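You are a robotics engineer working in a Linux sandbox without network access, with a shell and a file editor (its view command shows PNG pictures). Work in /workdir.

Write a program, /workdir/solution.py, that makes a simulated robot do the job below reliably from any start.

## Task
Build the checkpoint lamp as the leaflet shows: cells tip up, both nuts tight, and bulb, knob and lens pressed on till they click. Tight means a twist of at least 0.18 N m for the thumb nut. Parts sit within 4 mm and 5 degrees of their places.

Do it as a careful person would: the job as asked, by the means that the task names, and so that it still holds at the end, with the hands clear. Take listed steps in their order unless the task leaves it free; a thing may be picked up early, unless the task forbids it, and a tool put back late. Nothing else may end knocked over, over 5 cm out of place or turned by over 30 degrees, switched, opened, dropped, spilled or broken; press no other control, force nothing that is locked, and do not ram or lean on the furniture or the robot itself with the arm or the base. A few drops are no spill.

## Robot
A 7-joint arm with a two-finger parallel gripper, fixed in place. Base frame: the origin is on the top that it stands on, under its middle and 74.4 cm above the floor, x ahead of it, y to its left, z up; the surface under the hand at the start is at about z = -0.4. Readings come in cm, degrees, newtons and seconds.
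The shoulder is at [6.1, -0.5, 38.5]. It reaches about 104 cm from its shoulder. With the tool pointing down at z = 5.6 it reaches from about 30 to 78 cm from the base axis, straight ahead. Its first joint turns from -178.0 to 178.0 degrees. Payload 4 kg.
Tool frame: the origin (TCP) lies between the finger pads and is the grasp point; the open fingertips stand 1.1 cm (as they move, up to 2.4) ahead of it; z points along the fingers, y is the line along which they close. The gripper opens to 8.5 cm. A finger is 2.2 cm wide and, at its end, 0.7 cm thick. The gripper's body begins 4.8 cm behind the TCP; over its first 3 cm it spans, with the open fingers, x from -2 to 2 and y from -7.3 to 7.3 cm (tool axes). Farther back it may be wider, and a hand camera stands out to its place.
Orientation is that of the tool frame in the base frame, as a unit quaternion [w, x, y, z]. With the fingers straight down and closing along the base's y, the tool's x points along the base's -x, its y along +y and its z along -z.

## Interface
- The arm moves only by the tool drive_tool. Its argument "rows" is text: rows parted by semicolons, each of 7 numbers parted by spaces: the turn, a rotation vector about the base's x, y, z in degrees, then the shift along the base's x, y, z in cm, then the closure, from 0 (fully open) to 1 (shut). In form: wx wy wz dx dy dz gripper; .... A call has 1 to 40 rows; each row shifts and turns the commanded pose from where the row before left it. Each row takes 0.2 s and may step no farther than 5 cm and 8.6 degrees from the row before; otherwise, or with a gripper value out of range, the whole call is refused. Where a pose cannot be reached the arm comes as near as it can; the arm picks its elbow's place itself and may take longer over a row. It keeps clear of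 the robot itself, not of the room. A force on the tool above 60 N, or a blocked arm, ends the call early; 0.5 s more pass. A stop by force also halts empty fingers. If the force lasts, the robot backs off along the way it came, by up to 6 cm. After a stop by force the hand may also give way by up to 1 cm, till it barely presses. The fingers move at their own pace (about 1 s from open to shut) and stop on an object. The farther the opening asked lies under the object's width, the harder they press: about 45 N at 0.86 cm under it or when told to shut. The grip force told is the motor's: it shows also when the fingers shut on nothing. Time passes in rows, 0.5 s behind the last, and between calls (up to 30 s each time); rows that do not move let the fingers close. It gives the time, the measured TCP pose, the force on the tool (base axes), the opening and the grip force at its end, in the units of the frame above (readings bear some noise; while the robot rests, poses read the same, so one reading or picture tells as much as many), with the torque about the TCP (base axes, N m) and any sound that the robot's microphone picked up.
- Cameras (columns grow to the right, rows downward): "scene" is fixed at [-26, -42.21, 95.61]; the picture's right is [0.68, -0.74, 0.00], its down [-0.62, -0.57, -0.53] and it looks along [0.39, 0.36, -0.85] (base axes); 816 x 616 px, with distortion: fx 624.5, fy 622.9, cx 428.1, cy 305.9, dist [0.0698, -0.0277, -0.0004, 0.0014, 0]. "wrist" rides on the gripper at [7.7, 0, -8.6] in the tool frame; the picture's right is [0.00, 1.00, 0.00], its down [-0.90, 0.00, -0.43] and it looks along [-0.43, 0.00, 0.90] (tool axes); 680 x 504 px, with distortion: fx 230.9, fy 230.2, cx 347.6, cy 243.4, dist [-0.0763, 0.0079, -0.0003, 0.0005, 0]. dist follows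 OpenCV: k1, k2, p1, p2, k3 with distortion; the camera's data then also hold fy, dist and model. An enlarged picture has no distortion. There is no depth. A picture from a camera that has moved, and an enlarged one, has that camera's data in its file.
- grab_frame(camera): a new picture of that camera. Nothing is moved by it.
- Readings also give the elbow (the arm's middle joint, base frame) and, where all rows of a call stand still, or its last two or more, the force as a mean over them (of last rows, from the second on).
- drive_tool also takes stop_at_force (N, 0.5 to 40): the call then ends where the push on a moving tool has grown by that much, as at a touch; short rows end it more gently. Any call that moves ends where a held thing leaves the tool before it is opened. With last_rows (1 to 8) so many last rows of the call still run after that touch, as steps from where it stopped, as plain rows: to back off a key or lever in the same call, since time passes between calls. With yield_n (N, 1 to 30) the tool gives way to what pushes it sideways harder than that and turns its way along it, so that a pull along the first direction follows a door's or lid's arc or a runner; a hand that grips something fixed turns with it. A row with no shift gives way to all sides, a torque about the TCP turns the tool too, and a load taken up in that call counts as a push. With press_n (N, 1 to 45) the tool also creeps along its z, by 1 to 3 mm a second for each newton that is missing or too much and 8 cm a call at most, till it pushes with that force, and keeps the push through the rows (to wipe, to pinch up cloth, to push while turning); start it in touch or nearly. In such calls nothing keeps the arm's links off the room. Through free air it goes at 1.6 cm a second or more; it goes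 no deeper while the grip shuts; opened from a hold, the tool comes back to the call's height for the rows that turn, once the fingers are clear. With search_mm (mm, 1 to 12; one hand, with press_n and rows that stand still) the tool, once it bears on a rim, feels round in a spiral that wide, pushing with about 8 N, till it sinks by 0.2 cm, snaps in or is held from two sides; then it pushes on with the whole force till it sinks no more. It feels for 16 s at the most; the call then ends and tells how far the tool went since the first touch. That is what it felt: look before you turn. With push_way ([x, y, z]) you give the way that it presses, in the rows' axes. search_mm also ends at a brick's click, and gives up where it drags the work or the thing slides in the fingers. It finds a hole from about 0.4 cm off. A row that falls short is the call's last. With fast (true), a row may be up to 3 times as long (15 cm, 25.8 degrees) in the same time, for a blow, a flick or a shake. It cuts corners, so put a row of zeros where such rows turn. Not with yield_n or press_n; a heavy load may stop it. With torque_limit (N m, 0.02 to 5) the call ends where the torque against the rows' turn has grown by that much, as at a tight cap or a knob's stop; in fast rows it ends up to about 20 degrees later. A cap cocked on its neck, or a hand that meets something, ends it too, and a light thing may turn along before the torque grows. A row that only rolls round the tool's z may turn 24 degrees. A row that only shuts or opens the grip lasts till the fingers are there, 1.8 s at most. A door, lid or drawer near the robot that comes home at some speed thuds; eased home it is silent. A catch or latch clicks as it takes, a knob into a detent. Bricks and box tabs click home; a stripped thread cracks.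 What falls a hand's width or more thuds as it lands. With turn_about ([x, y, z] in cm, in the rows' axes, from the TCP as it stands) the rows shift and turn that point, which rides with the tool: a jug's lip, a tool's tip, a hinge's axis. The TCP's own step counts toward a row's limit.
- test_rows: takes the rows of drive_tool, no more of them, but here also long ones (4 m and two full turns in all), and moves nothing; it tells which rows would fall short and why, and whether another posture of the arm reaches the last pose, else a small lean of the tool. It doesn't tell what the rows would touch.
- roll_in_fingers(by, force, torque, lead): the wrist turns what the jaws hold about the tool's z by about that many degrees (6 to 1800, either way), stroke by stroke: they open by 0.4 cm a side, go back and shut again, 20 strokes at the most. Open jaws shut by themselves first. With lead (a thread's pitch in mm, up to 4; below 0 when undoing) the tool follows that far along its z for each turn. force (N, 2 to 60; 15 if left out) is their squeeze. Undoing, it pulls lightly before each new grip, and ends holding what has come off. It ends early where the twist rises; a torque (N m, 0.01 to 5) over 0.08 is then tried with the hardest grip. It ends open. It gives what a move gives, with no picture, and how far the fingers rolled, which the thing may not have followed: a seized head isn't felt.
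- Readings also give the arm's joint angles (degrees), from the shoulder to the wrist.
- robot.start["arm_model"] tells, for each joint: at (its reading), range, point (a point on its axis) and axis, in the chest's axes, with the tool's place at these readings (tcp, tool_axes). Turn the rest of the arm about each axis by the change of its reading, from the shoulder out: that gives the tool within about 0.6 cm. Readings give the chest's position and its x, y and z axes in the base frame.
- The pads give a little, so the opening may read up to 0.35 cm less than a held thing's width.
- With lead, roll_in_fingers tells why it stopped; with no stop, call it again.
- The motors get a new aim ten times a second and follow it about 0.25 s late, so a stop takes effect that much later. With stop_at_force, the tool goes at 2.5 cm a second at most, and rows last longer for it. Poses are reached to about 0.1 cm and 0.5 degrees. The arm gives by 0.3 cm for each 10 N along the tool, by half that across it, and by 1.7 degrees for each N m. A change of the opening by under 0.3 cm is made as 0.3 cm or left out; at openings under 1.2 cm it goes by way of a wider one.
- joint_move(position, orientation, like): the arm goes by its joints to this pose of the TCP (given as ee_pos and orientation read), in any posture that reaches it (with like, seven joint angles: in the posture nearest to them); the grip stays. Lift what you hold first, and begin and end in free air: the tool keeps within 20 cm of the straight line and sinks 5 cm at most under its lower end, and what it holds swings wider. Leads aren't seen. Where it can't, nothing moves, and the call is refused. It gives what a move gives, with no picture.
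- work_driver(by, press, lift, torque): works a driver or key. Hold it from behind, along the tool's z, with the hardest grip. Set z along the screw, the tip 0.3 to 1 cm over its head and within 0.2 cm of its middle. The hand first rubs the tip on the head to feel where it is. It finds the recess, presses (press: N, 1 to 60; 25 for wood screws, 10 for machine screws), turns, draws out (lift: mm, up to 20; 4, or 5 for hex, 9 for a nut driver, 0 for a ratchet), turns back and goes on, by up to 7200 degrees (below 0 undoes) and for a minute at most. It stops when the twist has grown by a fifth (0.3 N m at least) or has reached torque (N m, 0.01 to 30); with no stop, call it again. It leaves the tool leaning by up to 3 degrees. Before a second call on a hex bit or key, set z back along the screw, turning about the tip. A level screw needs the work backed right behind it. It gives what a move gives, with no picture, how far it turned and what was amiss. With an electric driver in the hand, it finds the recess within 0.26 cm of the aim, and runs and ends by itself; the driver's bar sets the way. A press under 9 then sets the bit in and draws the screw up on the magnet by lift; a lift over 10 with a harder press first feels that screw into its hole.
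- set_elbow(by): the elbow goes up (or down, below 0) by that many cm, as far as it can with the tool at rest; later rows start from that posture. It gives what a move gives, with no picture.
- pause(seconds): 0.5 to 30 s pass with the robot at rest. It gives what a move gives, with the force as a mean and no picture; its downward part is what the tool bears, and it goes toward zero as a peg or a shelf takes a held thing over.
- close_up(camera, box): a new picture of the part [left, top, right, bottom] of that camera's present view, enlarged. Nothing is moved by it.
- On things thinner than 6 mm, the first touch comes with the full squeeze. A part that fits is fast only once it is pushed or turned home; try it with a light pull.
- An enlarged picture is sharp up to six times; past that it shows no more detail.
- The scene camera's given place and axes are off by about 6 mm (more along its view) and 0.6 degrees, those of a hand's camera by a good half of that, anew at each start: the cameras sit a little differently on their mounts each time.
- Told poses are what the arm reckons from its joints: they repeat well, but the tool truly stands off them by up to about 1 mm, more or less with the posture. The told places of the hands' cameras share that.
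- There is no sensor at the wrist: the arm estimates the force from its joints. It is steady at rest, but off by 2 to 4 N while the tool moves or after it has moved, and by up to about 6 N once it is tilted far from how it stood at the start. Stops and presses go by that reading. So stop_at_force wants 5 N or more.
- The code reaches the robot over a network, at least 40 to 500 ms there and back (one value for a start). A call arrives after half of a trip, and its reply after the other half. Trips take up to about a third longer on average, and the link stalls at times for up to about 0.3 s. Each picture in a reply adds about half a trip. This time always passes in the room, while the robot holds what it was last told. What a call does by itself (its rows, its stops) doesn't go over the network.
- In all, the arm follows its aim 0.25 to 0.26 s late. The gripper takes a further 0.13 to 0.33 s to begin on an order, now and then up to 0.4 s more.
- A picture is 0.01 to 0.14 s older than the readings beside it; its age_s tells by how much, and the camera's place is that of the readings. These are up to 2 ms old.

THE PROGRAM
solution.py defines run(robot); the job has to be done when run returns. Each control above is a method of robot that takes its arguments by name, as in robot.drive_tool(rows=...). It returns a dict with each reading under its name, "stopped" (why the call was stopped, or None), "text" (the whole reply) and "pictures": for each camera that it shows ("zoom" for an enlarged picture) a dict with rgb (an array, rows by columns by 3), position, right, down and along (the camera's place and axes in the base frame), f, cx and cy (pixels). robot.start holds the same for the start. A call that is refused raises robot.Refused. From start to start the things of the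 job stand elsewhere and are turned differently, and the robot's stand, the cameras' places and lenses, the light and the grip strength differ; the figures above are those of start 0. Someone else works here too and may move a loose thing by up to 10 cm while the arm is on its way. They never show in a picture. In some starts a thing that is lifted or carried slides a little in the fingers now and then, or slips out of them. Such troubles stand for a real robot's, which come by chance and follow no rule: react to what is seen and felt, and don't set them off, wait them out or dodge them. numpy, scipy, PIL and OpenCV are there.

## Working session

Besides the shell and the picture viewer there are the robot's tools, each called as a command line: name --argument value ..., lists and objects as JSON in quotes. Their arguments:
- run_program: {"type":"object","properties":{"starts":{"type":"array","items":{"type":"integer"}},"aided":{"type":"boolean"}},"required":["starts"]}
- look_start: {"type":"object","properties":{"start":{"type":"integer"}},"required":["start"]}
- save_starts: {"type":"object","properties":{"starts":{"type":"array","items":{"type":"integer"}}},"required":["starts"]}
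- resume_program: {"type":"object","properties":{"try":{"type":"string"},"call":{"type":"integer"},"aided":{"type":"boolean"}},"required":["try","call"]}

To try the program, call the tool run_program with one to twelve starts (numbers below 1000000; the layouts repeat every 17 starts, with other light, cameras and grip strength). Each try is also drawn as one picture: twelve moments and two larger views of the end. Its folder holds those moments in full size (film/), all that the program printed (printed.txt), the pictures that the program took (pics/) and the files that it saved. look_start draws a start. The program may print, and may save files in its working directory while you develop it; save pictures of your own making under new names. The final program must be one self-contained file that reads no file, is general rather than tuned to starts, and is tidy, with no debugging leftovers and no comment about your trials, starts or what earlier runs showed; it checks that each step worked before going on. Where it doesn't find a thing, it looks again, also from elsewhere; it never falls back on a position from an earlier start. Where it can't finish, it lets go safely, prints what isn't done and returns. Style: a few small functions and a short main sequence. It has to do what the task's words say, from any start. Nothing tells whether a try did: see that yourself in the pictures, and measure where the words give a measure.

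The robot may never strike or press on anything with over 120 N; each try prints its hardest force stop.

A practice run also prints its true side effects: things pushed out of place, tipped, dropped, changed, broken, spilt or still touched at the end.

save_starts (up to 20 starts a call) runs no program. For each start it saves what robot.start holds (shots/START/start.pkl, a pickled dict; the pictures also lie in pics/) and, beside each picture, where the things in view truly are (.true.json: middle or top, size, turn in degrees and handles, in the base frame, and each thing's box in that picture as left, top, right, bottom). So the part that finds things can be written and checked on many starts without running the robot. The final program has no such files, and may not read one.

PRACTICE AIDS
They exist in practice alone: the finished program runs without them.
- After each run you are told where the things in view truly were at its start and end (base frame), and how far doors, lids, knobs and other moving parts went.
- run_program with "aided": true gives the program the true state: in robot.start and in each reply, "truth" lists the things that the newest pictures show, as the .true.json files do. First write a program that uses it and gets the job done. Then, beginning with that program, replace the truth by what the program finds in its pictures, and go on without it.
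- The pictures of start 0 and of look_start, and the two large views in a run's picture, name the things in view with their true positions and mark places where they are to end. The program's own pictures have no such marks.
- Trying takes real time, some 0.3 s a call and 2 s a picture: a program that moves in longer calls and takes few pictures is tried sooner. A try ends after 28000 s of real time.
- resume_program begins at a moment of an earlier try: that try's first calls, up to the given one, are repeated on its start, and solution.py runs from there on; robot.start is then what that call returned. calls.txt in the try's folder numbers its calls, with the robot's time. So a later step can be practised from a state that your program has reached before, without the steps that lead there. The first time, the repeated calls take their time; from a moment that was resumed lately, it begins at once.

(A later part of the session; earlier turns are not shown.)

run_program --starts '[0,1,2,3,4,5,6,7,8,9,10,11]' --aided true

```text
start 0: the program ran to its end; ended at 23 s after 21 calls; force stops 0; side effects: none; picture: runs/011_start0/film.png
truly, at the start (base frame, cm): lamp base middle [33.9, 2.5, 4.6], turned -98.0 degrees; lamp cell middle [19.6, -22.8, 2.6], turned -23.0 degrees; lamp cell middle [39.5, -39.0, 2.6], turned -16.0 degrees; lamp cell middle [38.9, -17.4, 2.6], turned 71.0 degrees; lamp cell middle [24.8, -13.0, 2.6], turned -41.0 degrees; lamp cover middle [49.1, 28.7, 2.5], turned -110.0 degrees; reflector ring middle [14.4, 30.7, 0.5], turned 53.0 degrees; thumb nut middle [22.9, 18.5, 0.4], turned -67.0 degrees; thumb nut middle [29.6, 29.2, 0.4], turned 38.0 degrees; amber lens middle [36.2, -26.3, 4.6], turned 93.0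 degrees; switch knob middle [45.8, 4.2, 0.5], turned -148.0 degrees; leaflet middle [57.6, -9.9, 12.9], turned -97.0 degrees
truly, at the end (base frame, cm): lamp base middle [33.9, 2.5, 4.6], turned -98.0 degrees; lamp cell middle [19.6, -22.8, 2.6], turned -23.0 degrees; lamp cell middle [39.5, -39.0, 2.6], turned -16.0 degrees; lamp cell middle [38.9, -17.4, 2.6], turned 71.0 degrees; lamp cell middle [24.8, -13.0, 2.6], turned -41.0 degrees; lamp cover middle [49.1, 28.7, 2.5], turned -110.0 degrees; reflector ring middle [14.4, 30.7, 0.5], turned 53.0 degrees; thumb nut middle [22.9, 18.5, 0.4], turned -67.0 degrees; thumb nut middle [29.6, 29.2, 0.4], turned 38.0 degrees; plug-in bulb middle [9.5, -26.8, 0.7], turned 89.0 degrees; amber lens middle [36.2, -26.3, 4.6], turned 93.0 degrees; switch knob middle [45.8, 4.2, 0.5], turned -148.0 degrees; battery pack middle [48.7, 52.1, 4.1], turned -98.0 degrees; battery pack middle [43.2, 52.8, 4.1], turned -98.0 degrees; stub aerial middle [31.2, 51.7, 4.2], turned -98.0 degrees

start 1: the program ran to its end; ended at 25 s after 21 calls; force stops 0; side effects: none; picture: runs/011_start1/film.png
truly, at the start (base frame, cm): lamp base middle [35.7, 0.7, 4.3], turned 76.0 degrees; lamp cell middle [43.6, -16.9, 2.5], turned -148.0 degrees; lamp cell middle [27.2, -20.4, 2.5], turned -128.0 degrees; lamp cell middle [37.9, -16.0, 2.5], turned -156.0 degrees; lamp cell middle [48.1, -26.7, 2.5], turned 176.0 degrees; lamp cover middle [39.4, 37.3, 2.4], turned 164.0 degrees; reflector ring middle [12.2, 44.4, 0.5], turned 137.0 degrees; thumb nut middle [14.4, 12.7, 0.4], turned 160.0 degrees; thumb nut middle [20.6, 14.3, 0.4], turned -8.0 degrees; plug-in bulb middle [29.9, -29.0, 0.7], turned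 -10.0 degrees; amber lens middle [14.8, -27.6, 4.3], turned 7.0 degrees; switch knob middle [32.2, 16.9, 0.5], turned 16.0 degrees; leaflet middle [57.9, 6.7, 12.5], turned -89.0 degrees
truly, at the end (base frame, cm): lamp base middle [35.7, 0.7, 4.3], turned 76.0 degrees; lamp cell middle [43.6, -16.9, 2.5], turned -148.0 degrees; lamp cell middle [27.2, -20.4, 2.5], turned -128.0 degrees; lamp cell middle [37.9, -16.0, 2.5], turned -156.0 degrees; lamp cell middle [48.1, -26.7, 2.5], turned 176.0 degrees; lamp cover middle [39.4, 37.3, 2.4], turned 164.0 degrees; reflector ring middle [12.2, 44.4, 0.5], turned 137.0 degrees; thumb nut middle [14.4, 12.7, 0.4], turned 160.0 degrees; thumb nut middle [20.6, 14.3, 0.4], turned -8.0 degrees; plug-in bulb middle [29.9, -29.0, 0.7], turned -10.0 degrees; amber lens middle [14.8, -27.6, 4.3], turned 7.0 degrees; switch knob middle [32.2, 16.9, 0.5], turned 16.0 degrees; bulb block middle [28.4, -33.8, 0.7], turned -89.0 degrees

start 2: the program ran to its end; ended at 28 s after 21 calls; force stops 0; side effects: none; picture: runs/011_start2/film.png
truly, at the start (base frame, cm): lamp base middle [39.2, 0.2, 4.0], turned -32.0 degrees; lamp cell middle [56.2, 3.4, 2.1], turned 15.0 degrees; lamp cell middle [62.1, -17.7, 2.1], turned -68.0 degrees; lamp cell middle [51.3, 8.8, 2.1], turned -135.0 degrees; lamp cell middle [60.9, -1.1, 2.1], turned 14.0 degrees; lamp cover middle [25.0, 34.1, 2.0], turned -21.0 degrees; reflector ring middle [7.6, 28.7, 0.2], turned -136.0 degrees; thumb nut middle [42.1, 17.6, 0.1], turned -166.0 degrees; thumb nut middle [16.0, 3.8, 0.1], turned 87.0 degrees; plug-in bulb middle [54.0, -17.5, 0.4], turned -94.0 degrees; amber lens middle [53.1, -40.4, 4.0], turned -45.0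 degrees; switch knob middle [37.2, 23.5, 0.1], turned 77.0 degrees; bulb block middle [66.4, -24.1, 0.4], turned -43.0 degrees
truly, at the end (base frame, cm): lamp base middle [39.2, 0.2, 4.0], turned -32.0 degrees; lamp cell middle [56.2, 3.4, 2.1], turned 15.0 degrees; lamp cell middle [62.1, -17.7, 2.1], turned -68.0 degrees; lamp cell middle [51.3, 8.8, 2.1], turned -135.0 degrees; lamp cell middle [60.9, -1.1, 2.1], turned 14.0 degrees; lamp cover middle [25.0, 34.1, 2.0], turned -21.0 degrees; reflector ring middle [7.6, 28.7, 0.2], turned -136.0 degrees; thumb nut middle [42.1, 17.6, 0.1], turned -166.0 degrees; thumb nut middle [16.0, 3.8, 0.1], turned 87.0 degrees; plug-in bulb middle [54.0, -17.5, 0.4], turned -94.0 degrees; amber lens middle [53.1, -40.4, 4.0], turned -45.0 degrees; switch knob middle [37.2, 23.5, 0.1], turned 77.0 degrees; bulb block middle [66.4, -24.1, 0.4], turned -43.0 degrees

start 3: the program ran to its end; ended at 28 s after 21 calls; force stops 0; side effects: none; picture: runs/011_start3/film.png
truly, at the start (base frame, cm): lamp base middle [35.7, 35.0, 4.4], turned 94.0 degrees; lamp cell middle [21.6, 0.3, 2.5], turned -160.0 degrees; lamp cell middle [22.6, 9.0, 2.5], turned -100.0 degrees; lamp cell middle [39.3, 11.8, 2.5], turned 90.0 degrees; lamp cell middle [21.4, 17.1, 2.5], turned -147.0 degrees; lamp cover middle [41.7, 72.5, 2.4], turned 114.0 degrees; reflector ring middle [16.6, 65.0, 0.5], turned 166.0 degrees; thumb nut middle [14.4, 42.8, 0.4], turned -53.0 degrees; thumb nut middle [36.5, 51.4, 0.4], turned 12.0 degrees; plug-in bulb middle [28.3, 18.1, 0.7], turned 20.0 degrees; amber lens middle [49.7, 0.8, 4.4], turned 75.0 degrees; switch knob middle [19.5, 40.4, 0.4], turned -49.0 degrees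; leaflet middle [57.1, 34.1, 13.5], turned -88.0 degrees; bulb block middle [30.5, 0.5, 2.5], turned -87.0 degrees
truly, at the end (base frame, cm): lamp base middle [35.7, 35.0, 4.4], turned 94.0 degrees; lamp cell middle [21.6, 0.3, 2.5], turned -160.0 degrees; lamp cell middle [22.6, 9.0, 2.5], turned -100.0 degrees; lamp cell middle [39.3, 11.8, 2.5], turned 90.0 degrees; lamp cell middle [21.4, 17.1, 2.5], turned -147.0 degrees; lamp cover middle [41.7, 72.5, 2.4], turned 114.0 degrees; reflector ring middle [16.6, 65.0, 0.5], turned 166.0 degrees; thumb nut middle [14.4, 42.8, 0.4], turned -53.0 degrees; thumb nut middle [36.5, 51.4, 0.4], turned 12.0 degrees; plug-in bulb middle [28.3, 18.1, 0.7], turned 20.0 degrees; amber lens middle [49.7, 0.8, 4.4], turned 75.0 degrees; switch knob middle [19.5, 40.4, 0.4], turned -49.0 degrees; leaflet middle [57.1, 34.1, 13.5], turned -88.0 degrees

start 4: the program ran to its end; ended at 28 s after 21 calls; force stops 0; side effects: none; picture: runs/011_start4/film.png
truly, at the start (base frame, cm): lamp base middle [28.4, -16.5, 4.3], turned -104.0 degrees; lamp cell middle [0.5, -35.8, 2.3], turned 174.0 degrees; lamp cell middle [29.8, -34.1, 2.3], turned 46.0 degrees; lamp cell middle [13.0, -47.4, 2.3], turned 160.0 degrees; lamp cell middle [21.4, -38.3, 2.3], turned -130.0 degrees; lamp cover middle [41.9, 6.1, 2.2], turned -105.0 degrees; reflector ring middle [39.1, 24.0, 0.2], turned -110.0 degrees; thumb nut middle [28.4, 21.8, 0.1], turned 87.0 degrees; thumb nut middle [25.7, 12.0, 0.1], turned -83.0 degrees; plug-in bulb middle [13.7, -40.5, 0.4], turned -16.0 degrees; amber lens middle [32.0, -59.3, 4.3], turned 93.0 degrees; switch knob middle [51.2, 7.9, 0.1], turned 127.0 degrees; bulb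 block middle [18.2, -52.8, 0.4], turned -105.0 degrees
truly, at the end (base frame, cm): lamp base middle [28.4, -16.5, 4.3], turned -104.0 degrees; lamp cell middle [0.5, -35.8, 2.3], turned 174.0 degrees; lamp cell middle [29.8, -34.1, 2.3], turned 46.0 degrees; lamp cell middle [13.0, -47.4, 2.3], turned 160.0 degrees; lamp cell middle [21.4, -38.3, 2.3], turned -130.0 degrees; lamp cover middle [41.9, 6.1, 2.2], turned -105.0 degrees; reflector ring middle [39.1, 24.0, 0.2], turned -110.0 degrees; thumb nut middle [28.4, 21.8, 0.1], turned 87.0 degrees; thumb nut middle [25.7, 12.0, 0.1], turned -83.0 degrees; plug-in bulb middle [13.7, -40.5, 0.4], turned -16.0 degrees; amber lens middle [32.0, -59.3, 4.3], turned 93.0 degrees; switch knob middle [51.2, 7.9, 0.1], turned 127.0 degrees; bulb block middle [18.2, -52.8, 0.4], turned -105.0 degrees

start 5: the program ran to its end; ended at 29 s after 21 calls; force stops 0; side effects: none; picture: runs/011_start5/film.png
truly, at the start (base frame, cm): lamp base middle [35.2, 4.3, 4.1], turned -87.0 degrees; lamp cell middle [30.0, -14.8, 2.1], turned 12.0 degrees; lamp cell middle [34.9, -26.8, 2.1], turned -178.0 degrees; lamp cell middle [28.2, -45.9, 2.1], turned -71.0 degrees; lamp cell middle [23.0, -28.7, 2.1], turned -167.0 degrees; lamp cover middle [37.2, 34.2, 2.0], turned 8.0 degrees; reflector ring middle [11.3, 37.8, 0.0], turned -124.0 degrees; thumb nut middle [16.4, 4.2, -0.1], turned -8.0 degrees; thumb nut middle [35.8, 21.7, -0.1], turned 78.0 degrees; plug-in bulb middle [35.5, -15.5, 0.2], turned 76.0 degrees; amber lens middle [44.2, -27.6, 4.1], turned -13.0 degrees; switch knob middle [22.5, 1.1, 0.0], turned 75.0 degrees; leaflet middle [57.5, 4.3, 13.5], turned -82.0 degrees
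truly, at the end (base frame, cm): lamp base middle [35.2, 4.3, 4.1], turned -87.0 degrees; lamp cell middle [30.0, -14.8, 2.1], turned 12.0 degrees; lamp cell middle [34.9, -26.8, 2.1], turned -178.0 degrees; lamp cover middle [37.2, 34.2, 2.0], turned 8.0 degrees; reflector ring middle [11.3, 37.8, 0.0], turned -124.0 degrees; thumb nut middle [16.4, 4.2, -0.1], turned -8.0 degrees; thumb nut middle [35.8, 21.7, -0.1], turned 78.0 degrees; plug-in bulb middle [35.5, -15.5, 0.2], turned 76.0 degrees; amber lens middle [44.2, -27.6, 4.1], turned -13.0 degrees; switch knob middle [22.5, 1.1, 0.0], turned 75.0 degrees; battery pack middle [26.6, 54.9, 3.5], turned -82.0 degrees; battery pack middle [31.9, 55.7, 3.5], turned -82.0 degrees; stub aerial middle [15.3, 50.7, 3.6], turned -82.0 degrees; leaflet middle [57.5, 4.3, 13.5], turned -82.0 degrees

start 6: the program ran to its end; ended at 31 s after 21 calls; force stops 0; side effects: none; picture: runs/011_start6/film.png
truly, at the start (base frame, cm): lamp base middle [35.2, 31.2, 3.9], turned 107.0 degrees; lamp cell middle [52.3, 7.4, 2.0], turned 112.0 degrees; lamp cell middle [15.7, 20.4, 2.0], turned 84.0 degrees; lamp cell middle [13.5, 27.1, 2.0], turned 14.0 degrees; lamp cell middle [21.0, 7.4, 2.0], turned 84.0 degrees; lamp cover middle [43.7, 71.0, 1.9], turned 138.0 degrees; reflector ring middle [14.1, 70.1, 0.0], turned -51.0 degrees; thumb nut middle [17.4, 44.2, -0.1], turned -69.0 degrees; thumb nut middle [21.9, 57.5, -0.1], turned -130.0 degrees; plug-in bulb middle [45.3, -12.2, 0.2], turned 80.0 degrees; amber lens middle [42.1, 4.6, 3.9], turned 163.0 degrees; switch knob middle [24.5, 51.0, 0.0], turned 31.0 degrees; leaflet middle [57.6, 35.6, 13.3], turned -90.0 degrees; bulb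 block middle [31.0, -2.0, 0.2], turned -87.0 degrees
truly, at the end (base frame, cm): lamp base middle [35.2, 31.2, 3.9], turned 107.0 degrees; lamp cell middle [52.3, 7.4, 2.0], turned 112.0 degrees; lamp cell middle [15.7, 20.4, 2.0], turned 84.0 degrees; lamp cell middle [13.5, 27.1, 2.0], turned 14.0 degrees; lamp cell middle [21.0, 7.4, 2.0], turned 84.0 degrees; lamp cover middle [43.7, 71.0, 1.9], turned 138.0 degrees; reflector ring middle [14.1, 70.1, 0.0], turned -51.0 degrees; thumb nut middle [17.4, 44.2, -0.1], turned -69.0 degrees; thumb nut middle [21.9, 57.5, -0.1], turned -130.0 degrees; plug-in bulb middle [45.3, -12.2, 0.2], turned 80.0 degrees; amber lens middle [42.1, 4.6, 3.9], turned 163.0 degrees; switch knob middle [24.5, 51.0, 0.0], turned 31.0 degrees; leaflet middle [57.6, 35.6, 13.3], turned -90.0 degrees

start 7: the program ran to its end; ended at 22 s after 21 calls; force stops 0; side effects: none; picture: runs/011_start7/film.png
truly, at the start (base frame, cm): lamp base middle [31.7, -3.6, 4.1], turned 93.0 degrees; lamp cell middle [38.3, -40.8, 2.2], turned -31.0 degrees; lamp cell middle [24.1, -47.7, 2.2], turned 130.0 degrees; lamp cell middle [8.1, -26.6, 2.2], turned 15.0 degrees; lamp cell middle [18.0, -18.6, 2.2], turned 67.0 degrees; lamp cover middle [39.2, 31.5, 2.1], turned 76.0 degrees; reflector ring middle [21.9, 26.8, 0.1], turned -119.0 degrees; thumb nut middle [25.3, 41.2, 0.0], turned 173.0 degrees; plug-in bulb middle [13.1, -34.8, 0.3], turned -88.0 degrees; amber lens middle [30.7, -25.4, 4.1], turned -42.0 degrees; switch knob middle [21.4, 16.8, 0.1], turned 32.0 degrees; leaflet middle [54.1, -5.4, 13.4], turned -94.0 degrees
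truly, at the end (base frame, cm): lamp base middle [31.7, -3.6, 4.1], turned 93.0 degrees; lamp cell middle [38.3, -40.8, 2.2], turned -31.0 degrees; lamp cell middle [24.1, -47.7, 2.2], turned 130.0 degrees; lamp cell middle [8.1, -26.6, 2.2], turned 15.0 degrees; lamp cell middle [18.0, -18.6, 2.2], turned 67.0 degrees; lamp cover middle [39.2, 31.5, 2.1], turned 76.0 degrees; reflector ring middle [21.9, 26.8, 0.1], turned -119.0 degrees; thumb nut middle [14.9, 7.1, 0.0], turned -38.0 degrees; thumb nut middle [25.3, 41.2, 0.0], turned 173.0 degrees; plug-in bulb middle [13.1, -34.8, 0.3], turned -88.0 degrees; amber lens middle [30.7, -25.4, 4.1], turned -42.0 degrees; switch knob middle [21.4, 16.8, 0.1], turned 32.0 degrees; bulb block middle [22.6, -39.1, 0.3], turned -94.0 degrees; leaflet middle [54.1, -5.4, 13.4], turned -94.0 degrees

start 8: the program ran to its end; ended at 28 s after 21 calls; force stops 0; side effects: none; picture: runs/011_start8/film.png
truly, at the start (base frame, cm): lamp base middle [28.6, -10.1, 4.5], turned -89.0 degrees; lamp cell middle [44.0, -14.3, 2.6], turned 14.0 degrees; lamp cell middle [19.0, -33.6, 2.6], turned 177.0 degrees; lamp cell middle [17.8, -41.6, 2.6], turned 66.0 degrees; lamp cover middle [39.3, 18.5, 2.5], turned -93.0 degrees; reflector ring middle [18.0, 21.2, 0.6], turned -58.0 degrees; thumb nut middle [40.4, -1.8, 0.5], turned 94.0 degrees; thumb nut middle [20.0, 29.1, 0.5], turned -35.0 degrees; plug-in bulb middle [23.5, -50.6, 0.8], turned 96.0 degrees; amber lens middle [30.2, -33.5, 4.5], turned 20.0 degrees; switch knob middle [19.8, 6.6, 0.6], turned 22.0 degrees; leaflet middle [57.3, -10.5, 12.5], turned -91.0 degrees
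truly, at the end (base frame, cm): lamp base middle [28.6, -10.1, 4.5], turned -89.0 degrees; lamp cell middle [16.1, -17.4, 2.6], turned 0.0 degrees; lamp cell middle [44.0, -14.3, 2.6], turned 14.0 degrees; lamp cell middle [19.0, -33.6, 2.6], turned 177.0 degrees; lamp cell middle [17.8, -41.6, 2.6], turned 66.0 degrees; lamp cover middle [39.3, 18.5, 2.5], turned -93.0 degrees; reflector ring middle [18.0, 21.2, 0.6], turned -58.0 degrees; thumb nut middle [40.4, -1.8, 0.5], turned 94.0 degrees; thumb nut middle [20.0, 29.1, 0.5], turned -35.0 degrees; plug-in bulb middle [23.5, -50.6, 0.8], turned 96.0 degrees; amber lens middle [30.2, -33.5, 4.5], turned 20.0 degrees; switch knob middle [19.8, 6.6, 0.6], turned 22.0 degrees; stub aerial middle [23.5, 41.5, 4.1], turned -91.0 degrees; battery pack middle [35.4, 43.9, 4.0], turned -91.0 degrees; battery pack middle [40.7, 43.9, 4.0], turned -91.0 degrees; leaflet middle [57.3, -10.5, 12.5], turned -91.0 degrees

start 9: the program ran to its end; ended at 25 s after 21 calls; force stops 0; side effects: none; picture: runs/011_start9/film.png
truly, at the start (base frame, cm): lamp base middle [31.2, 4.7, 4.3], turned -104.0 degrees; lamp cell middle [41.8, -28.3, 2.3], turned 53.0 degrees; lamp cell middle [-1.5, -16.7, 2.3], turned 61.0 degrees; lamp cell middle [22.1, -38.4, 2.3], turned 99.0 degrees; lamp cell middle [37.3, -19.6, 2.3], turned -20.0 degrees; lamp cover middle [45.8, 26.7, 2.2], turned -103.0 degrees; reflector ring middle [25.6, 40.6, 0.3], turned 168.0 degrees; thumb nut middle [42.8, 5.7, 0.2], turned 14.0 degrees; thumb nut middle [25.0, 28.4, 0.2], turned 78.0 degrees; plug-in bulb middle [35.3, -26.1, 0.5], turned 125.0 degrees; amber lens middle [17.7, -14.6, 4.3], turned -127.0 degrees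; switch knob middle [16.8, 20.4, 0.2], turned 122.0 degrees; leaflet middle [58.1, -2.7, 13.0], turned -105.0 degrees
truly, at the end (base frame, cm): lamp base middle [31.2, 4.7, 4.3], turned -104.0 degrees; lamp cell middle [41.8, -28.3, 2.3], turned 53.0 degrees; lamp cell middle [-1.5, -16.7, 2.3], turned 61.0 degrees; lamp cell middle [22.1, -38.4, 2.3], turned 99.0 degrees; lamp cell middle [37.3, -19.6, 2.3], turned -20.0 degrees; lamp cover middle [45.8, 26.7, 2.2], turned -103.0 degrees; reflector ring middle [25.6, 40.6, 0.3], turned 168.0 degrees; thumb nut middle [42.8, 5.7, 0.2], turned 14.0 degrees; thumb nut middle [25.0, 28.4, 0.2], turned 78.0 degrees; plug-in bulb middle [35.3, -26.1, 0.5], turned 125.0 degrees; amber lens middle [17.7, -14.6, 4.3], turned -127.0 degrees; switch knob middle [16.8, 20.4, 0.2], turned 122.0 degrees; leaflet middle [58.1, -2.7, 13.0], turned -105.0 degrees

start 10: the program ran to its end; ended at 30 s after 21 calls; force stops 0; side effects: none; picture: runs/011_start10/film.png
truly, at the start (base frame, cm): lamp base middle [29.7, 27.3, 4.8], turned -28.0 degrees; lamp cell middle [26.4, 11.2, 2.8], turned -127.0 degrees; lamp cell middle [22.9, 3.3, 2.8], turned 107.0 degrees; lamp cell middle [31.1, 0.8, 2.8], turned -58.0 degrees; lamp cell middle [47.5, -11.8, 2.8], turned -81.0 degrees; lamp cover middle [37.1, 53.8, 2.7], turned -89.0 degrees; reflector ring middle [16.6, 52.3, 0.8], turned 30.0 degrees; thumb nut middle [48.6, 59.3, 0.7], turned 76.0 degrees; thumb nut middle [26.9, 44.9, 0.7], turned -78.0 degrees; plug-in bulb middle [42.9, -2.1, 1.0], turned 64.0 degrees; amber lens middle [39.4, 7.9, 4.8], turned -176.0 degrees; switch knob middle [24.9, 53.9, 0.7], turned -151.0 degrees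; leaflet middle [58.4, 28.7, 12.9], turned -88.0 degrees; bulb block middle [30.7, -9.4, 1.0], turned -89.0 degrees
truly, at the end (base frame, cm): lamp base middle [29.7, 27.3, 4.8], turned -28.0 degrees; lamp cell middle [26.4, 11.2, 2.8], turned -127.0 degrees; lamp cell middle [22.9, 3.3, 2.8], turned 107.0 degrees; lamp cell middle [31.1, 0.8, 2.8], turned -58.0 degrees; lamp cell middle [47.5, -11.8, 2.8], turned -81.0 degrees; lamp cover middle [37.1, 53.8, 2.7], turned -89.0 degrees; reflector ring middle [16.6, 52.3, 0.8], turned 30.0 degrees; thumb nut middle [48.6, 59.3, 0.7], turned 76.0 degrees; thumb nut middle [26.9, 44.9, 0.7], turned -78.0 degrees; plug-in bulb middle [42.9, -2.1, 1.0], turned 64.0 degrees; amber lens middle [39.4, 7.9, 4.8], turned -176.0 degrees; switch knob middle [24.9, 53.9, 0.7], turned -151.0 degrees; leaflet middle [58.4, 28.7, 12.9], turned -88.0 degrees

start 11: the program ran to its end; ended at 29 s after 21 calls; force stops 0; side effects: none; picture: runs/011_start11/film.png
truly, at the start (base frame, cm): lamp base middle [34.3, 10.2, 4.7], turned 82.0 degrees; lamp cell middle [37.6, -39.0, 2.7], turned 37.0 degrees; lamp cell middle [52.3, -29.8, 2.7], turned -61.0 degrees; lamp cell middle [27.4, -20.3, 2.7], turned -114.0 degrees; lamp cover middle [29.6, 49.0, 2.6], turned 93.0 degrees; reflector ring middle [4.0, 47.0, 0.7], turned 155.0 degrees; thumb nut middle [24.9, 29.9, 0.6], turned -119.0 degrees; thumb nut middle [38.5, 28.8, 0.6], turned -177.0 degrees; plug-in bulb middle [26.9, -13.1, 0.9], turned 132.0 degrees; amber lens middle [40.4, -9.0, 4.7], turned 95.0 degrees; switch knob middle [16.3, 31.6, 0.6], turned 173.0 degrees; bulb block middle [37.7, -24.6, 0.9], turned -76.0 degrees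; leaflet middle [56.7, 17.5, 13.7], turned -76.0 degrees
truly, at the end (base frame, cm): lamp base middle [34.3, 10.2, 4.7], turned 82.0 degrees; lamp cell middle [37.6, -39.0, 2.7], turned 37.0 degrees; lamp cell middle [52.3, -29.8, 2.7], turned -61.0 degrees; lamp cell middle [27.4, -20.3, 2.7], turned -114.0 degrees; lamp cell middle [11.5, -17.8, 2.7], turned 15.0 degrees; lamp cover middle [29.6, 49.0, 2.6], turned 93.0 degrees; reflector ring middle [4.0, 47.0, 0.7], turned 155.0 degrees; thumb nut middle [24.9, 29.9, 0.6], turned -119.0 degrees; thumb nut middle [38.5, 28.8, 0.6], turned -177.0 degrees; plug-in bulb middle [26.9, -13.1, 0.9], turned 132.0 degrees; amber lens middle [40.4, -9.0, 4.7], turned 95.0 degrees; switch knob middle [16.3, 31.6, 0.6], turned 173.0 degrees; bulb block middle [37.7, -24.6, 0.9], turned -76.0 degrees; leaflet middle [56.7, 17.5, 13.7], turned -76.0 degrees
```

```bash
cd /workdir && ls && ls runs data dev && cat solution.py
```

```text
data
dev
m.png
m2.png
m3.png
mont.py
pics
runs
shots
solution.py
start0
# Notes (development only)
Leaflet order: base, 4 cells (tip = silver/white end up), cover, 2 thumb nuts, reflector ring (over socket), bulb (pin into socket), knob (on pin of cover), lens.
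Robot = Kinova Gen3 + Robotiq 2F85 on raised black plate (top z~10). Shoulder axis (6,0). Vertical tool needs >=24.3cm from shoulder axis.
Bulb always lies on its side. Distractors: leaflet prints, radio kit (blue packs, black antennas, orange knobs), bulb block. Walls behind leaflet and at right end.
mont.py OUT COLS W files... makes a montage. shots/N = save_starts data.
data:
cal1
cal11
geo0
p11
p11b
p11c

dev:
lib0.py
m1.py
m2.py
m3.py
m4.py
m5.py
meas.py
proto.py
proto2.py

runs:
002_start0
004_start0
005_start0
006_start1
006_start11
007_start1
007_start11
008_start11
009_start11
010_start11
011_start0
011_start1
011_start10
011_start11
011_start2
011_start3
011_start4
011_start5
011_start6
011_start7
011_start8
011_start9
import numpy as np, cv2, time, pickle
from scipy.spatial.transform import Rotation as Rot
SHOULDER = np.array([6.0, 0.0, 38.5]); UPPER, FORE, HAND = 42.1, 31.4, 31.0
UP=np.array([0,0,1.])
def rot(axis, deg): return Rot.from_euler(axis, deg, degrees=True).as_matrix()
def quat(R): return np.roll(Rot.from_matrix(R).as_quat(), 1).tolist()
def down(yaw, tilt=0):
    "tool x (camera side) points to yaw; tilt>0 raises the camera side"
    return rot('z', yaw) @ rot('y', -tilt) @ np.diag([1., -1, -1])
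def azim(p): return np.degrees(np.arctan2(p[1]-SHOULDER[1], p[0]-SHOULDER[0]))
def posture(p, R):
    w = p - HAND*R[:,2] - SHOULDER
    d = np.linalg.norm(w)
    q4 = np.degrees(np.arccos(np.clip((d*d-UPPER**2-FORE**2)/(2*UPPER*FORE),-1,1)))
    q2 = np.degrees(np.arccos(w[2]/d) - np.arccos(np.clip((d*d+UPPER**2-FORE**2)/(2*UPPER*d),-1,1)))
    q1 = np.degrees(np.arctan2(w[1], w[0]))
    a,b,c = Rot.from_matrix((rot('z',q1)@rot('y',q2+q4)).T @ R @ rot('z',180)).as_euler('ZYZ',degrees=True)
    return np.array([q1,q2,0,q4,-a,b,-c])
class Arm:
    def __init__(s, robot):
        s.r=robot; s.grip=0.0; s.truth={}; s.n=0; s.take(robot.start)
    def take(s, r):
        s.last=r
        if 'ee_pos' in r:
            s.p=np.array(r['ee_pos'],float); s.R=Rot.from_quat(np.roll(r['orientation'],-1)).as_matrix()
        return r
    def show(s, tag=''):
        r=s.last; print(tag, 't',r['clock'],'p',r['ee_pos'],'F',r['contact_force'],'T',r['ft_torque'],'w',r['gripper_width'],r['gripper_force'],'q',r['joint angles'],r['stopped'])
    def move(s, p=None, R=None, grip=None, step=3.0, **kw):
        p = s.p if p is None else np.array(p,float); R = s.R if R is None else R
        if grip is not None: s.grip=grip
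        w=Rot.from_matrix(R@s.R.T).as_rotvec(degrees=True); d=p-s.p
        n=int(min(40,max(1,np.ceil(np.linalg.norm(d)/step),np.ceil(np.linalg.norm(w)/8))))
        row=' '.join(f'{v:.4f}' for v in [*w/n,*d/n,s.grip])
        return s.take(s.r.drive_tool(rows=';'.join([row]*n),**kw))
    def jump(s,p,R):
        p=np.array(p,float)
        return s.take(s.r.joint_move(position=p.tolist(),orientation=quat(R),like=posture(p,R).tolist()))
    def camera(s):
        return s.p+s.R@[7.7,0,-8.6], s.R@np.array([[0,1,0],[-.9022,0,-.4313],[-.4313,0,.9022]]).T
    def zoom(s, c, rad):
        o,Rc=s.camera(); v=Rc.T@(np.array(c)-o)
        xy=v[:2]/v[2]; r2=xy@xy; xy=xy*(1-.0763*r2+.0079*r2*r2)
        u=xy*230.5+[347.6,243.4]; h=rad*230.5/v[2]
        return s.r.close_up(camera='wrist',box=[int(max(0,u[0]-h*1.35)),int(max(0,u[1]-h)),int(min(680,u[0]+h*1.35)),int(min(504,u[1]+h))])
    def find(s,name):
        t=s.r.grab_frame(camera='wrist')['truth']
        return [x for x in t if x['name']==name]
    def tell(s,tag):
        r=s.last; std=('clock','ee_pos','orientation','contact_f','ft_t','gripper_','joint','elbow','chest')
        tilt=Rot.from_matrix(s.R@np.diag([1,-1,-1.])).as_euler('ZYX',degrees=True).round(1).tolist()
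        LOG.write(f"{tag} t{r['clock']} p{r['ee_pos']} {tilt} F{r['contact_force']} Tz{r['ft_torque'][2]} w{r['gripper_width']} g{r['gripper_force']} | "+' / '.join(l for l in r['text'].split('\n') if not l.startswith(std))+'\n'); LOG.flush()
    def still(s,n=1,**kw): return s.take(s.r.drive_tool(rows=';'.join([f'0 0 0 0 0 0 {s.grip}']*n),**kw))
    def width(s,w): s.grip=float(np.clip(1-w/8.53,0,1)); return s.still()
LOG=open('log.txt','w')
def tip(w): return -3.3+np.sqrt(32.5-(w/2-.6)**2)
FLIP=np.diag([1.,-1,-1])
def coords(p,R):
    az=azim(p); L=rot('z',-az)@R@FLIP
    sw=Rot.align_vectors([L[:,2]],[UP])[0]; T=sw.as_matrix().T@L
    return np.r_[az,np.hypot(*(p-SHOULDER)[:2]),p[2],sw.as_rotvec(degrees=True)[:2],np.degrees(np.arctan2(T[1,0],T[0,0]))]
def pose(c):
    return SHOULDER*[1,1,0]+rot('z',c[0])@[c[1],0,c[2]], rot('z',c[0])@Rot.from_rotvec([c[3],c[4],0],degrees=True).as_matrix()@rot('z',c[5])@FLIP
def jump(a,p,R):
    c0,c1=coords(a.p,a.R),coords(np.array(p,float),R)
    for n in range(1,120):
        ps=[pose(c) for c in np.linspace(c0,c1,n+1)]
        rows=np.array([np.r_[Rot.from_matrix(y[1]@x[1].T).as_rotvec(degrees=True),y[0]-x[0],a.grip] for x,y in zip(ps,ps[1:])])
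        if np.linalg.norm(rows[:,:3],axis=1).max()<8.5 and np.linalg.norm(rows[:,3:6],axis=1).max()<4: break
    t=a.last['clock']
    for k in range(0,n,40): a.take(a.r.drive_tool(rows=';'.join(' '.join(f'{v:.4f}' for v in r) for r in rows[k:k+40])))
    a.tell(f"jump n{n} dt{a.last['clock']-t:.1f} err{(a.p-p).round(2)} q{a.last['joint angles']} like{posture(np.array(p,float),R).round()}")
Arm.glide=jump
import json
def run(robot):
    a=Arm(robot); T=[]
    def shoot():
        for b in ([0,0,380,282],[300,0,680,282]): T.append(robot.close_up(camera='wrist',box=b)['truth'])
    a.move([*a.p[:2],45],step=5); c=coords(a.p,a.R); a.move(pose([c[0],34,45,0,0,0])[0],step=5)
    first=-25 if c[0]<0 else 25
    a.jump(*pose([first,28,45,0,0,0]))
    for az in (first,0,-first):
        if az!=first: a.glide(*pose([az,28,45,0,0,0]))
        shoot()
        if az==0: all_=robot.grab_frame(camera='wrist')['truth']+robot.start['truth']
    names=['amber lens','lamp base','lamp cover'][::1 if first>0 else -1]
    for n in names:
        p=np.array([t for t in all_ if t['name']==n][0]['centre'])
        a.glide(*pose([azim(p),np.clip(np.hypot(*(p-SHOULDER)[:2])-7,22,60),36,0,0,0])); shoot()
    json.dump(dict(all=all_,views=T),open('truth.json','w'))
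```

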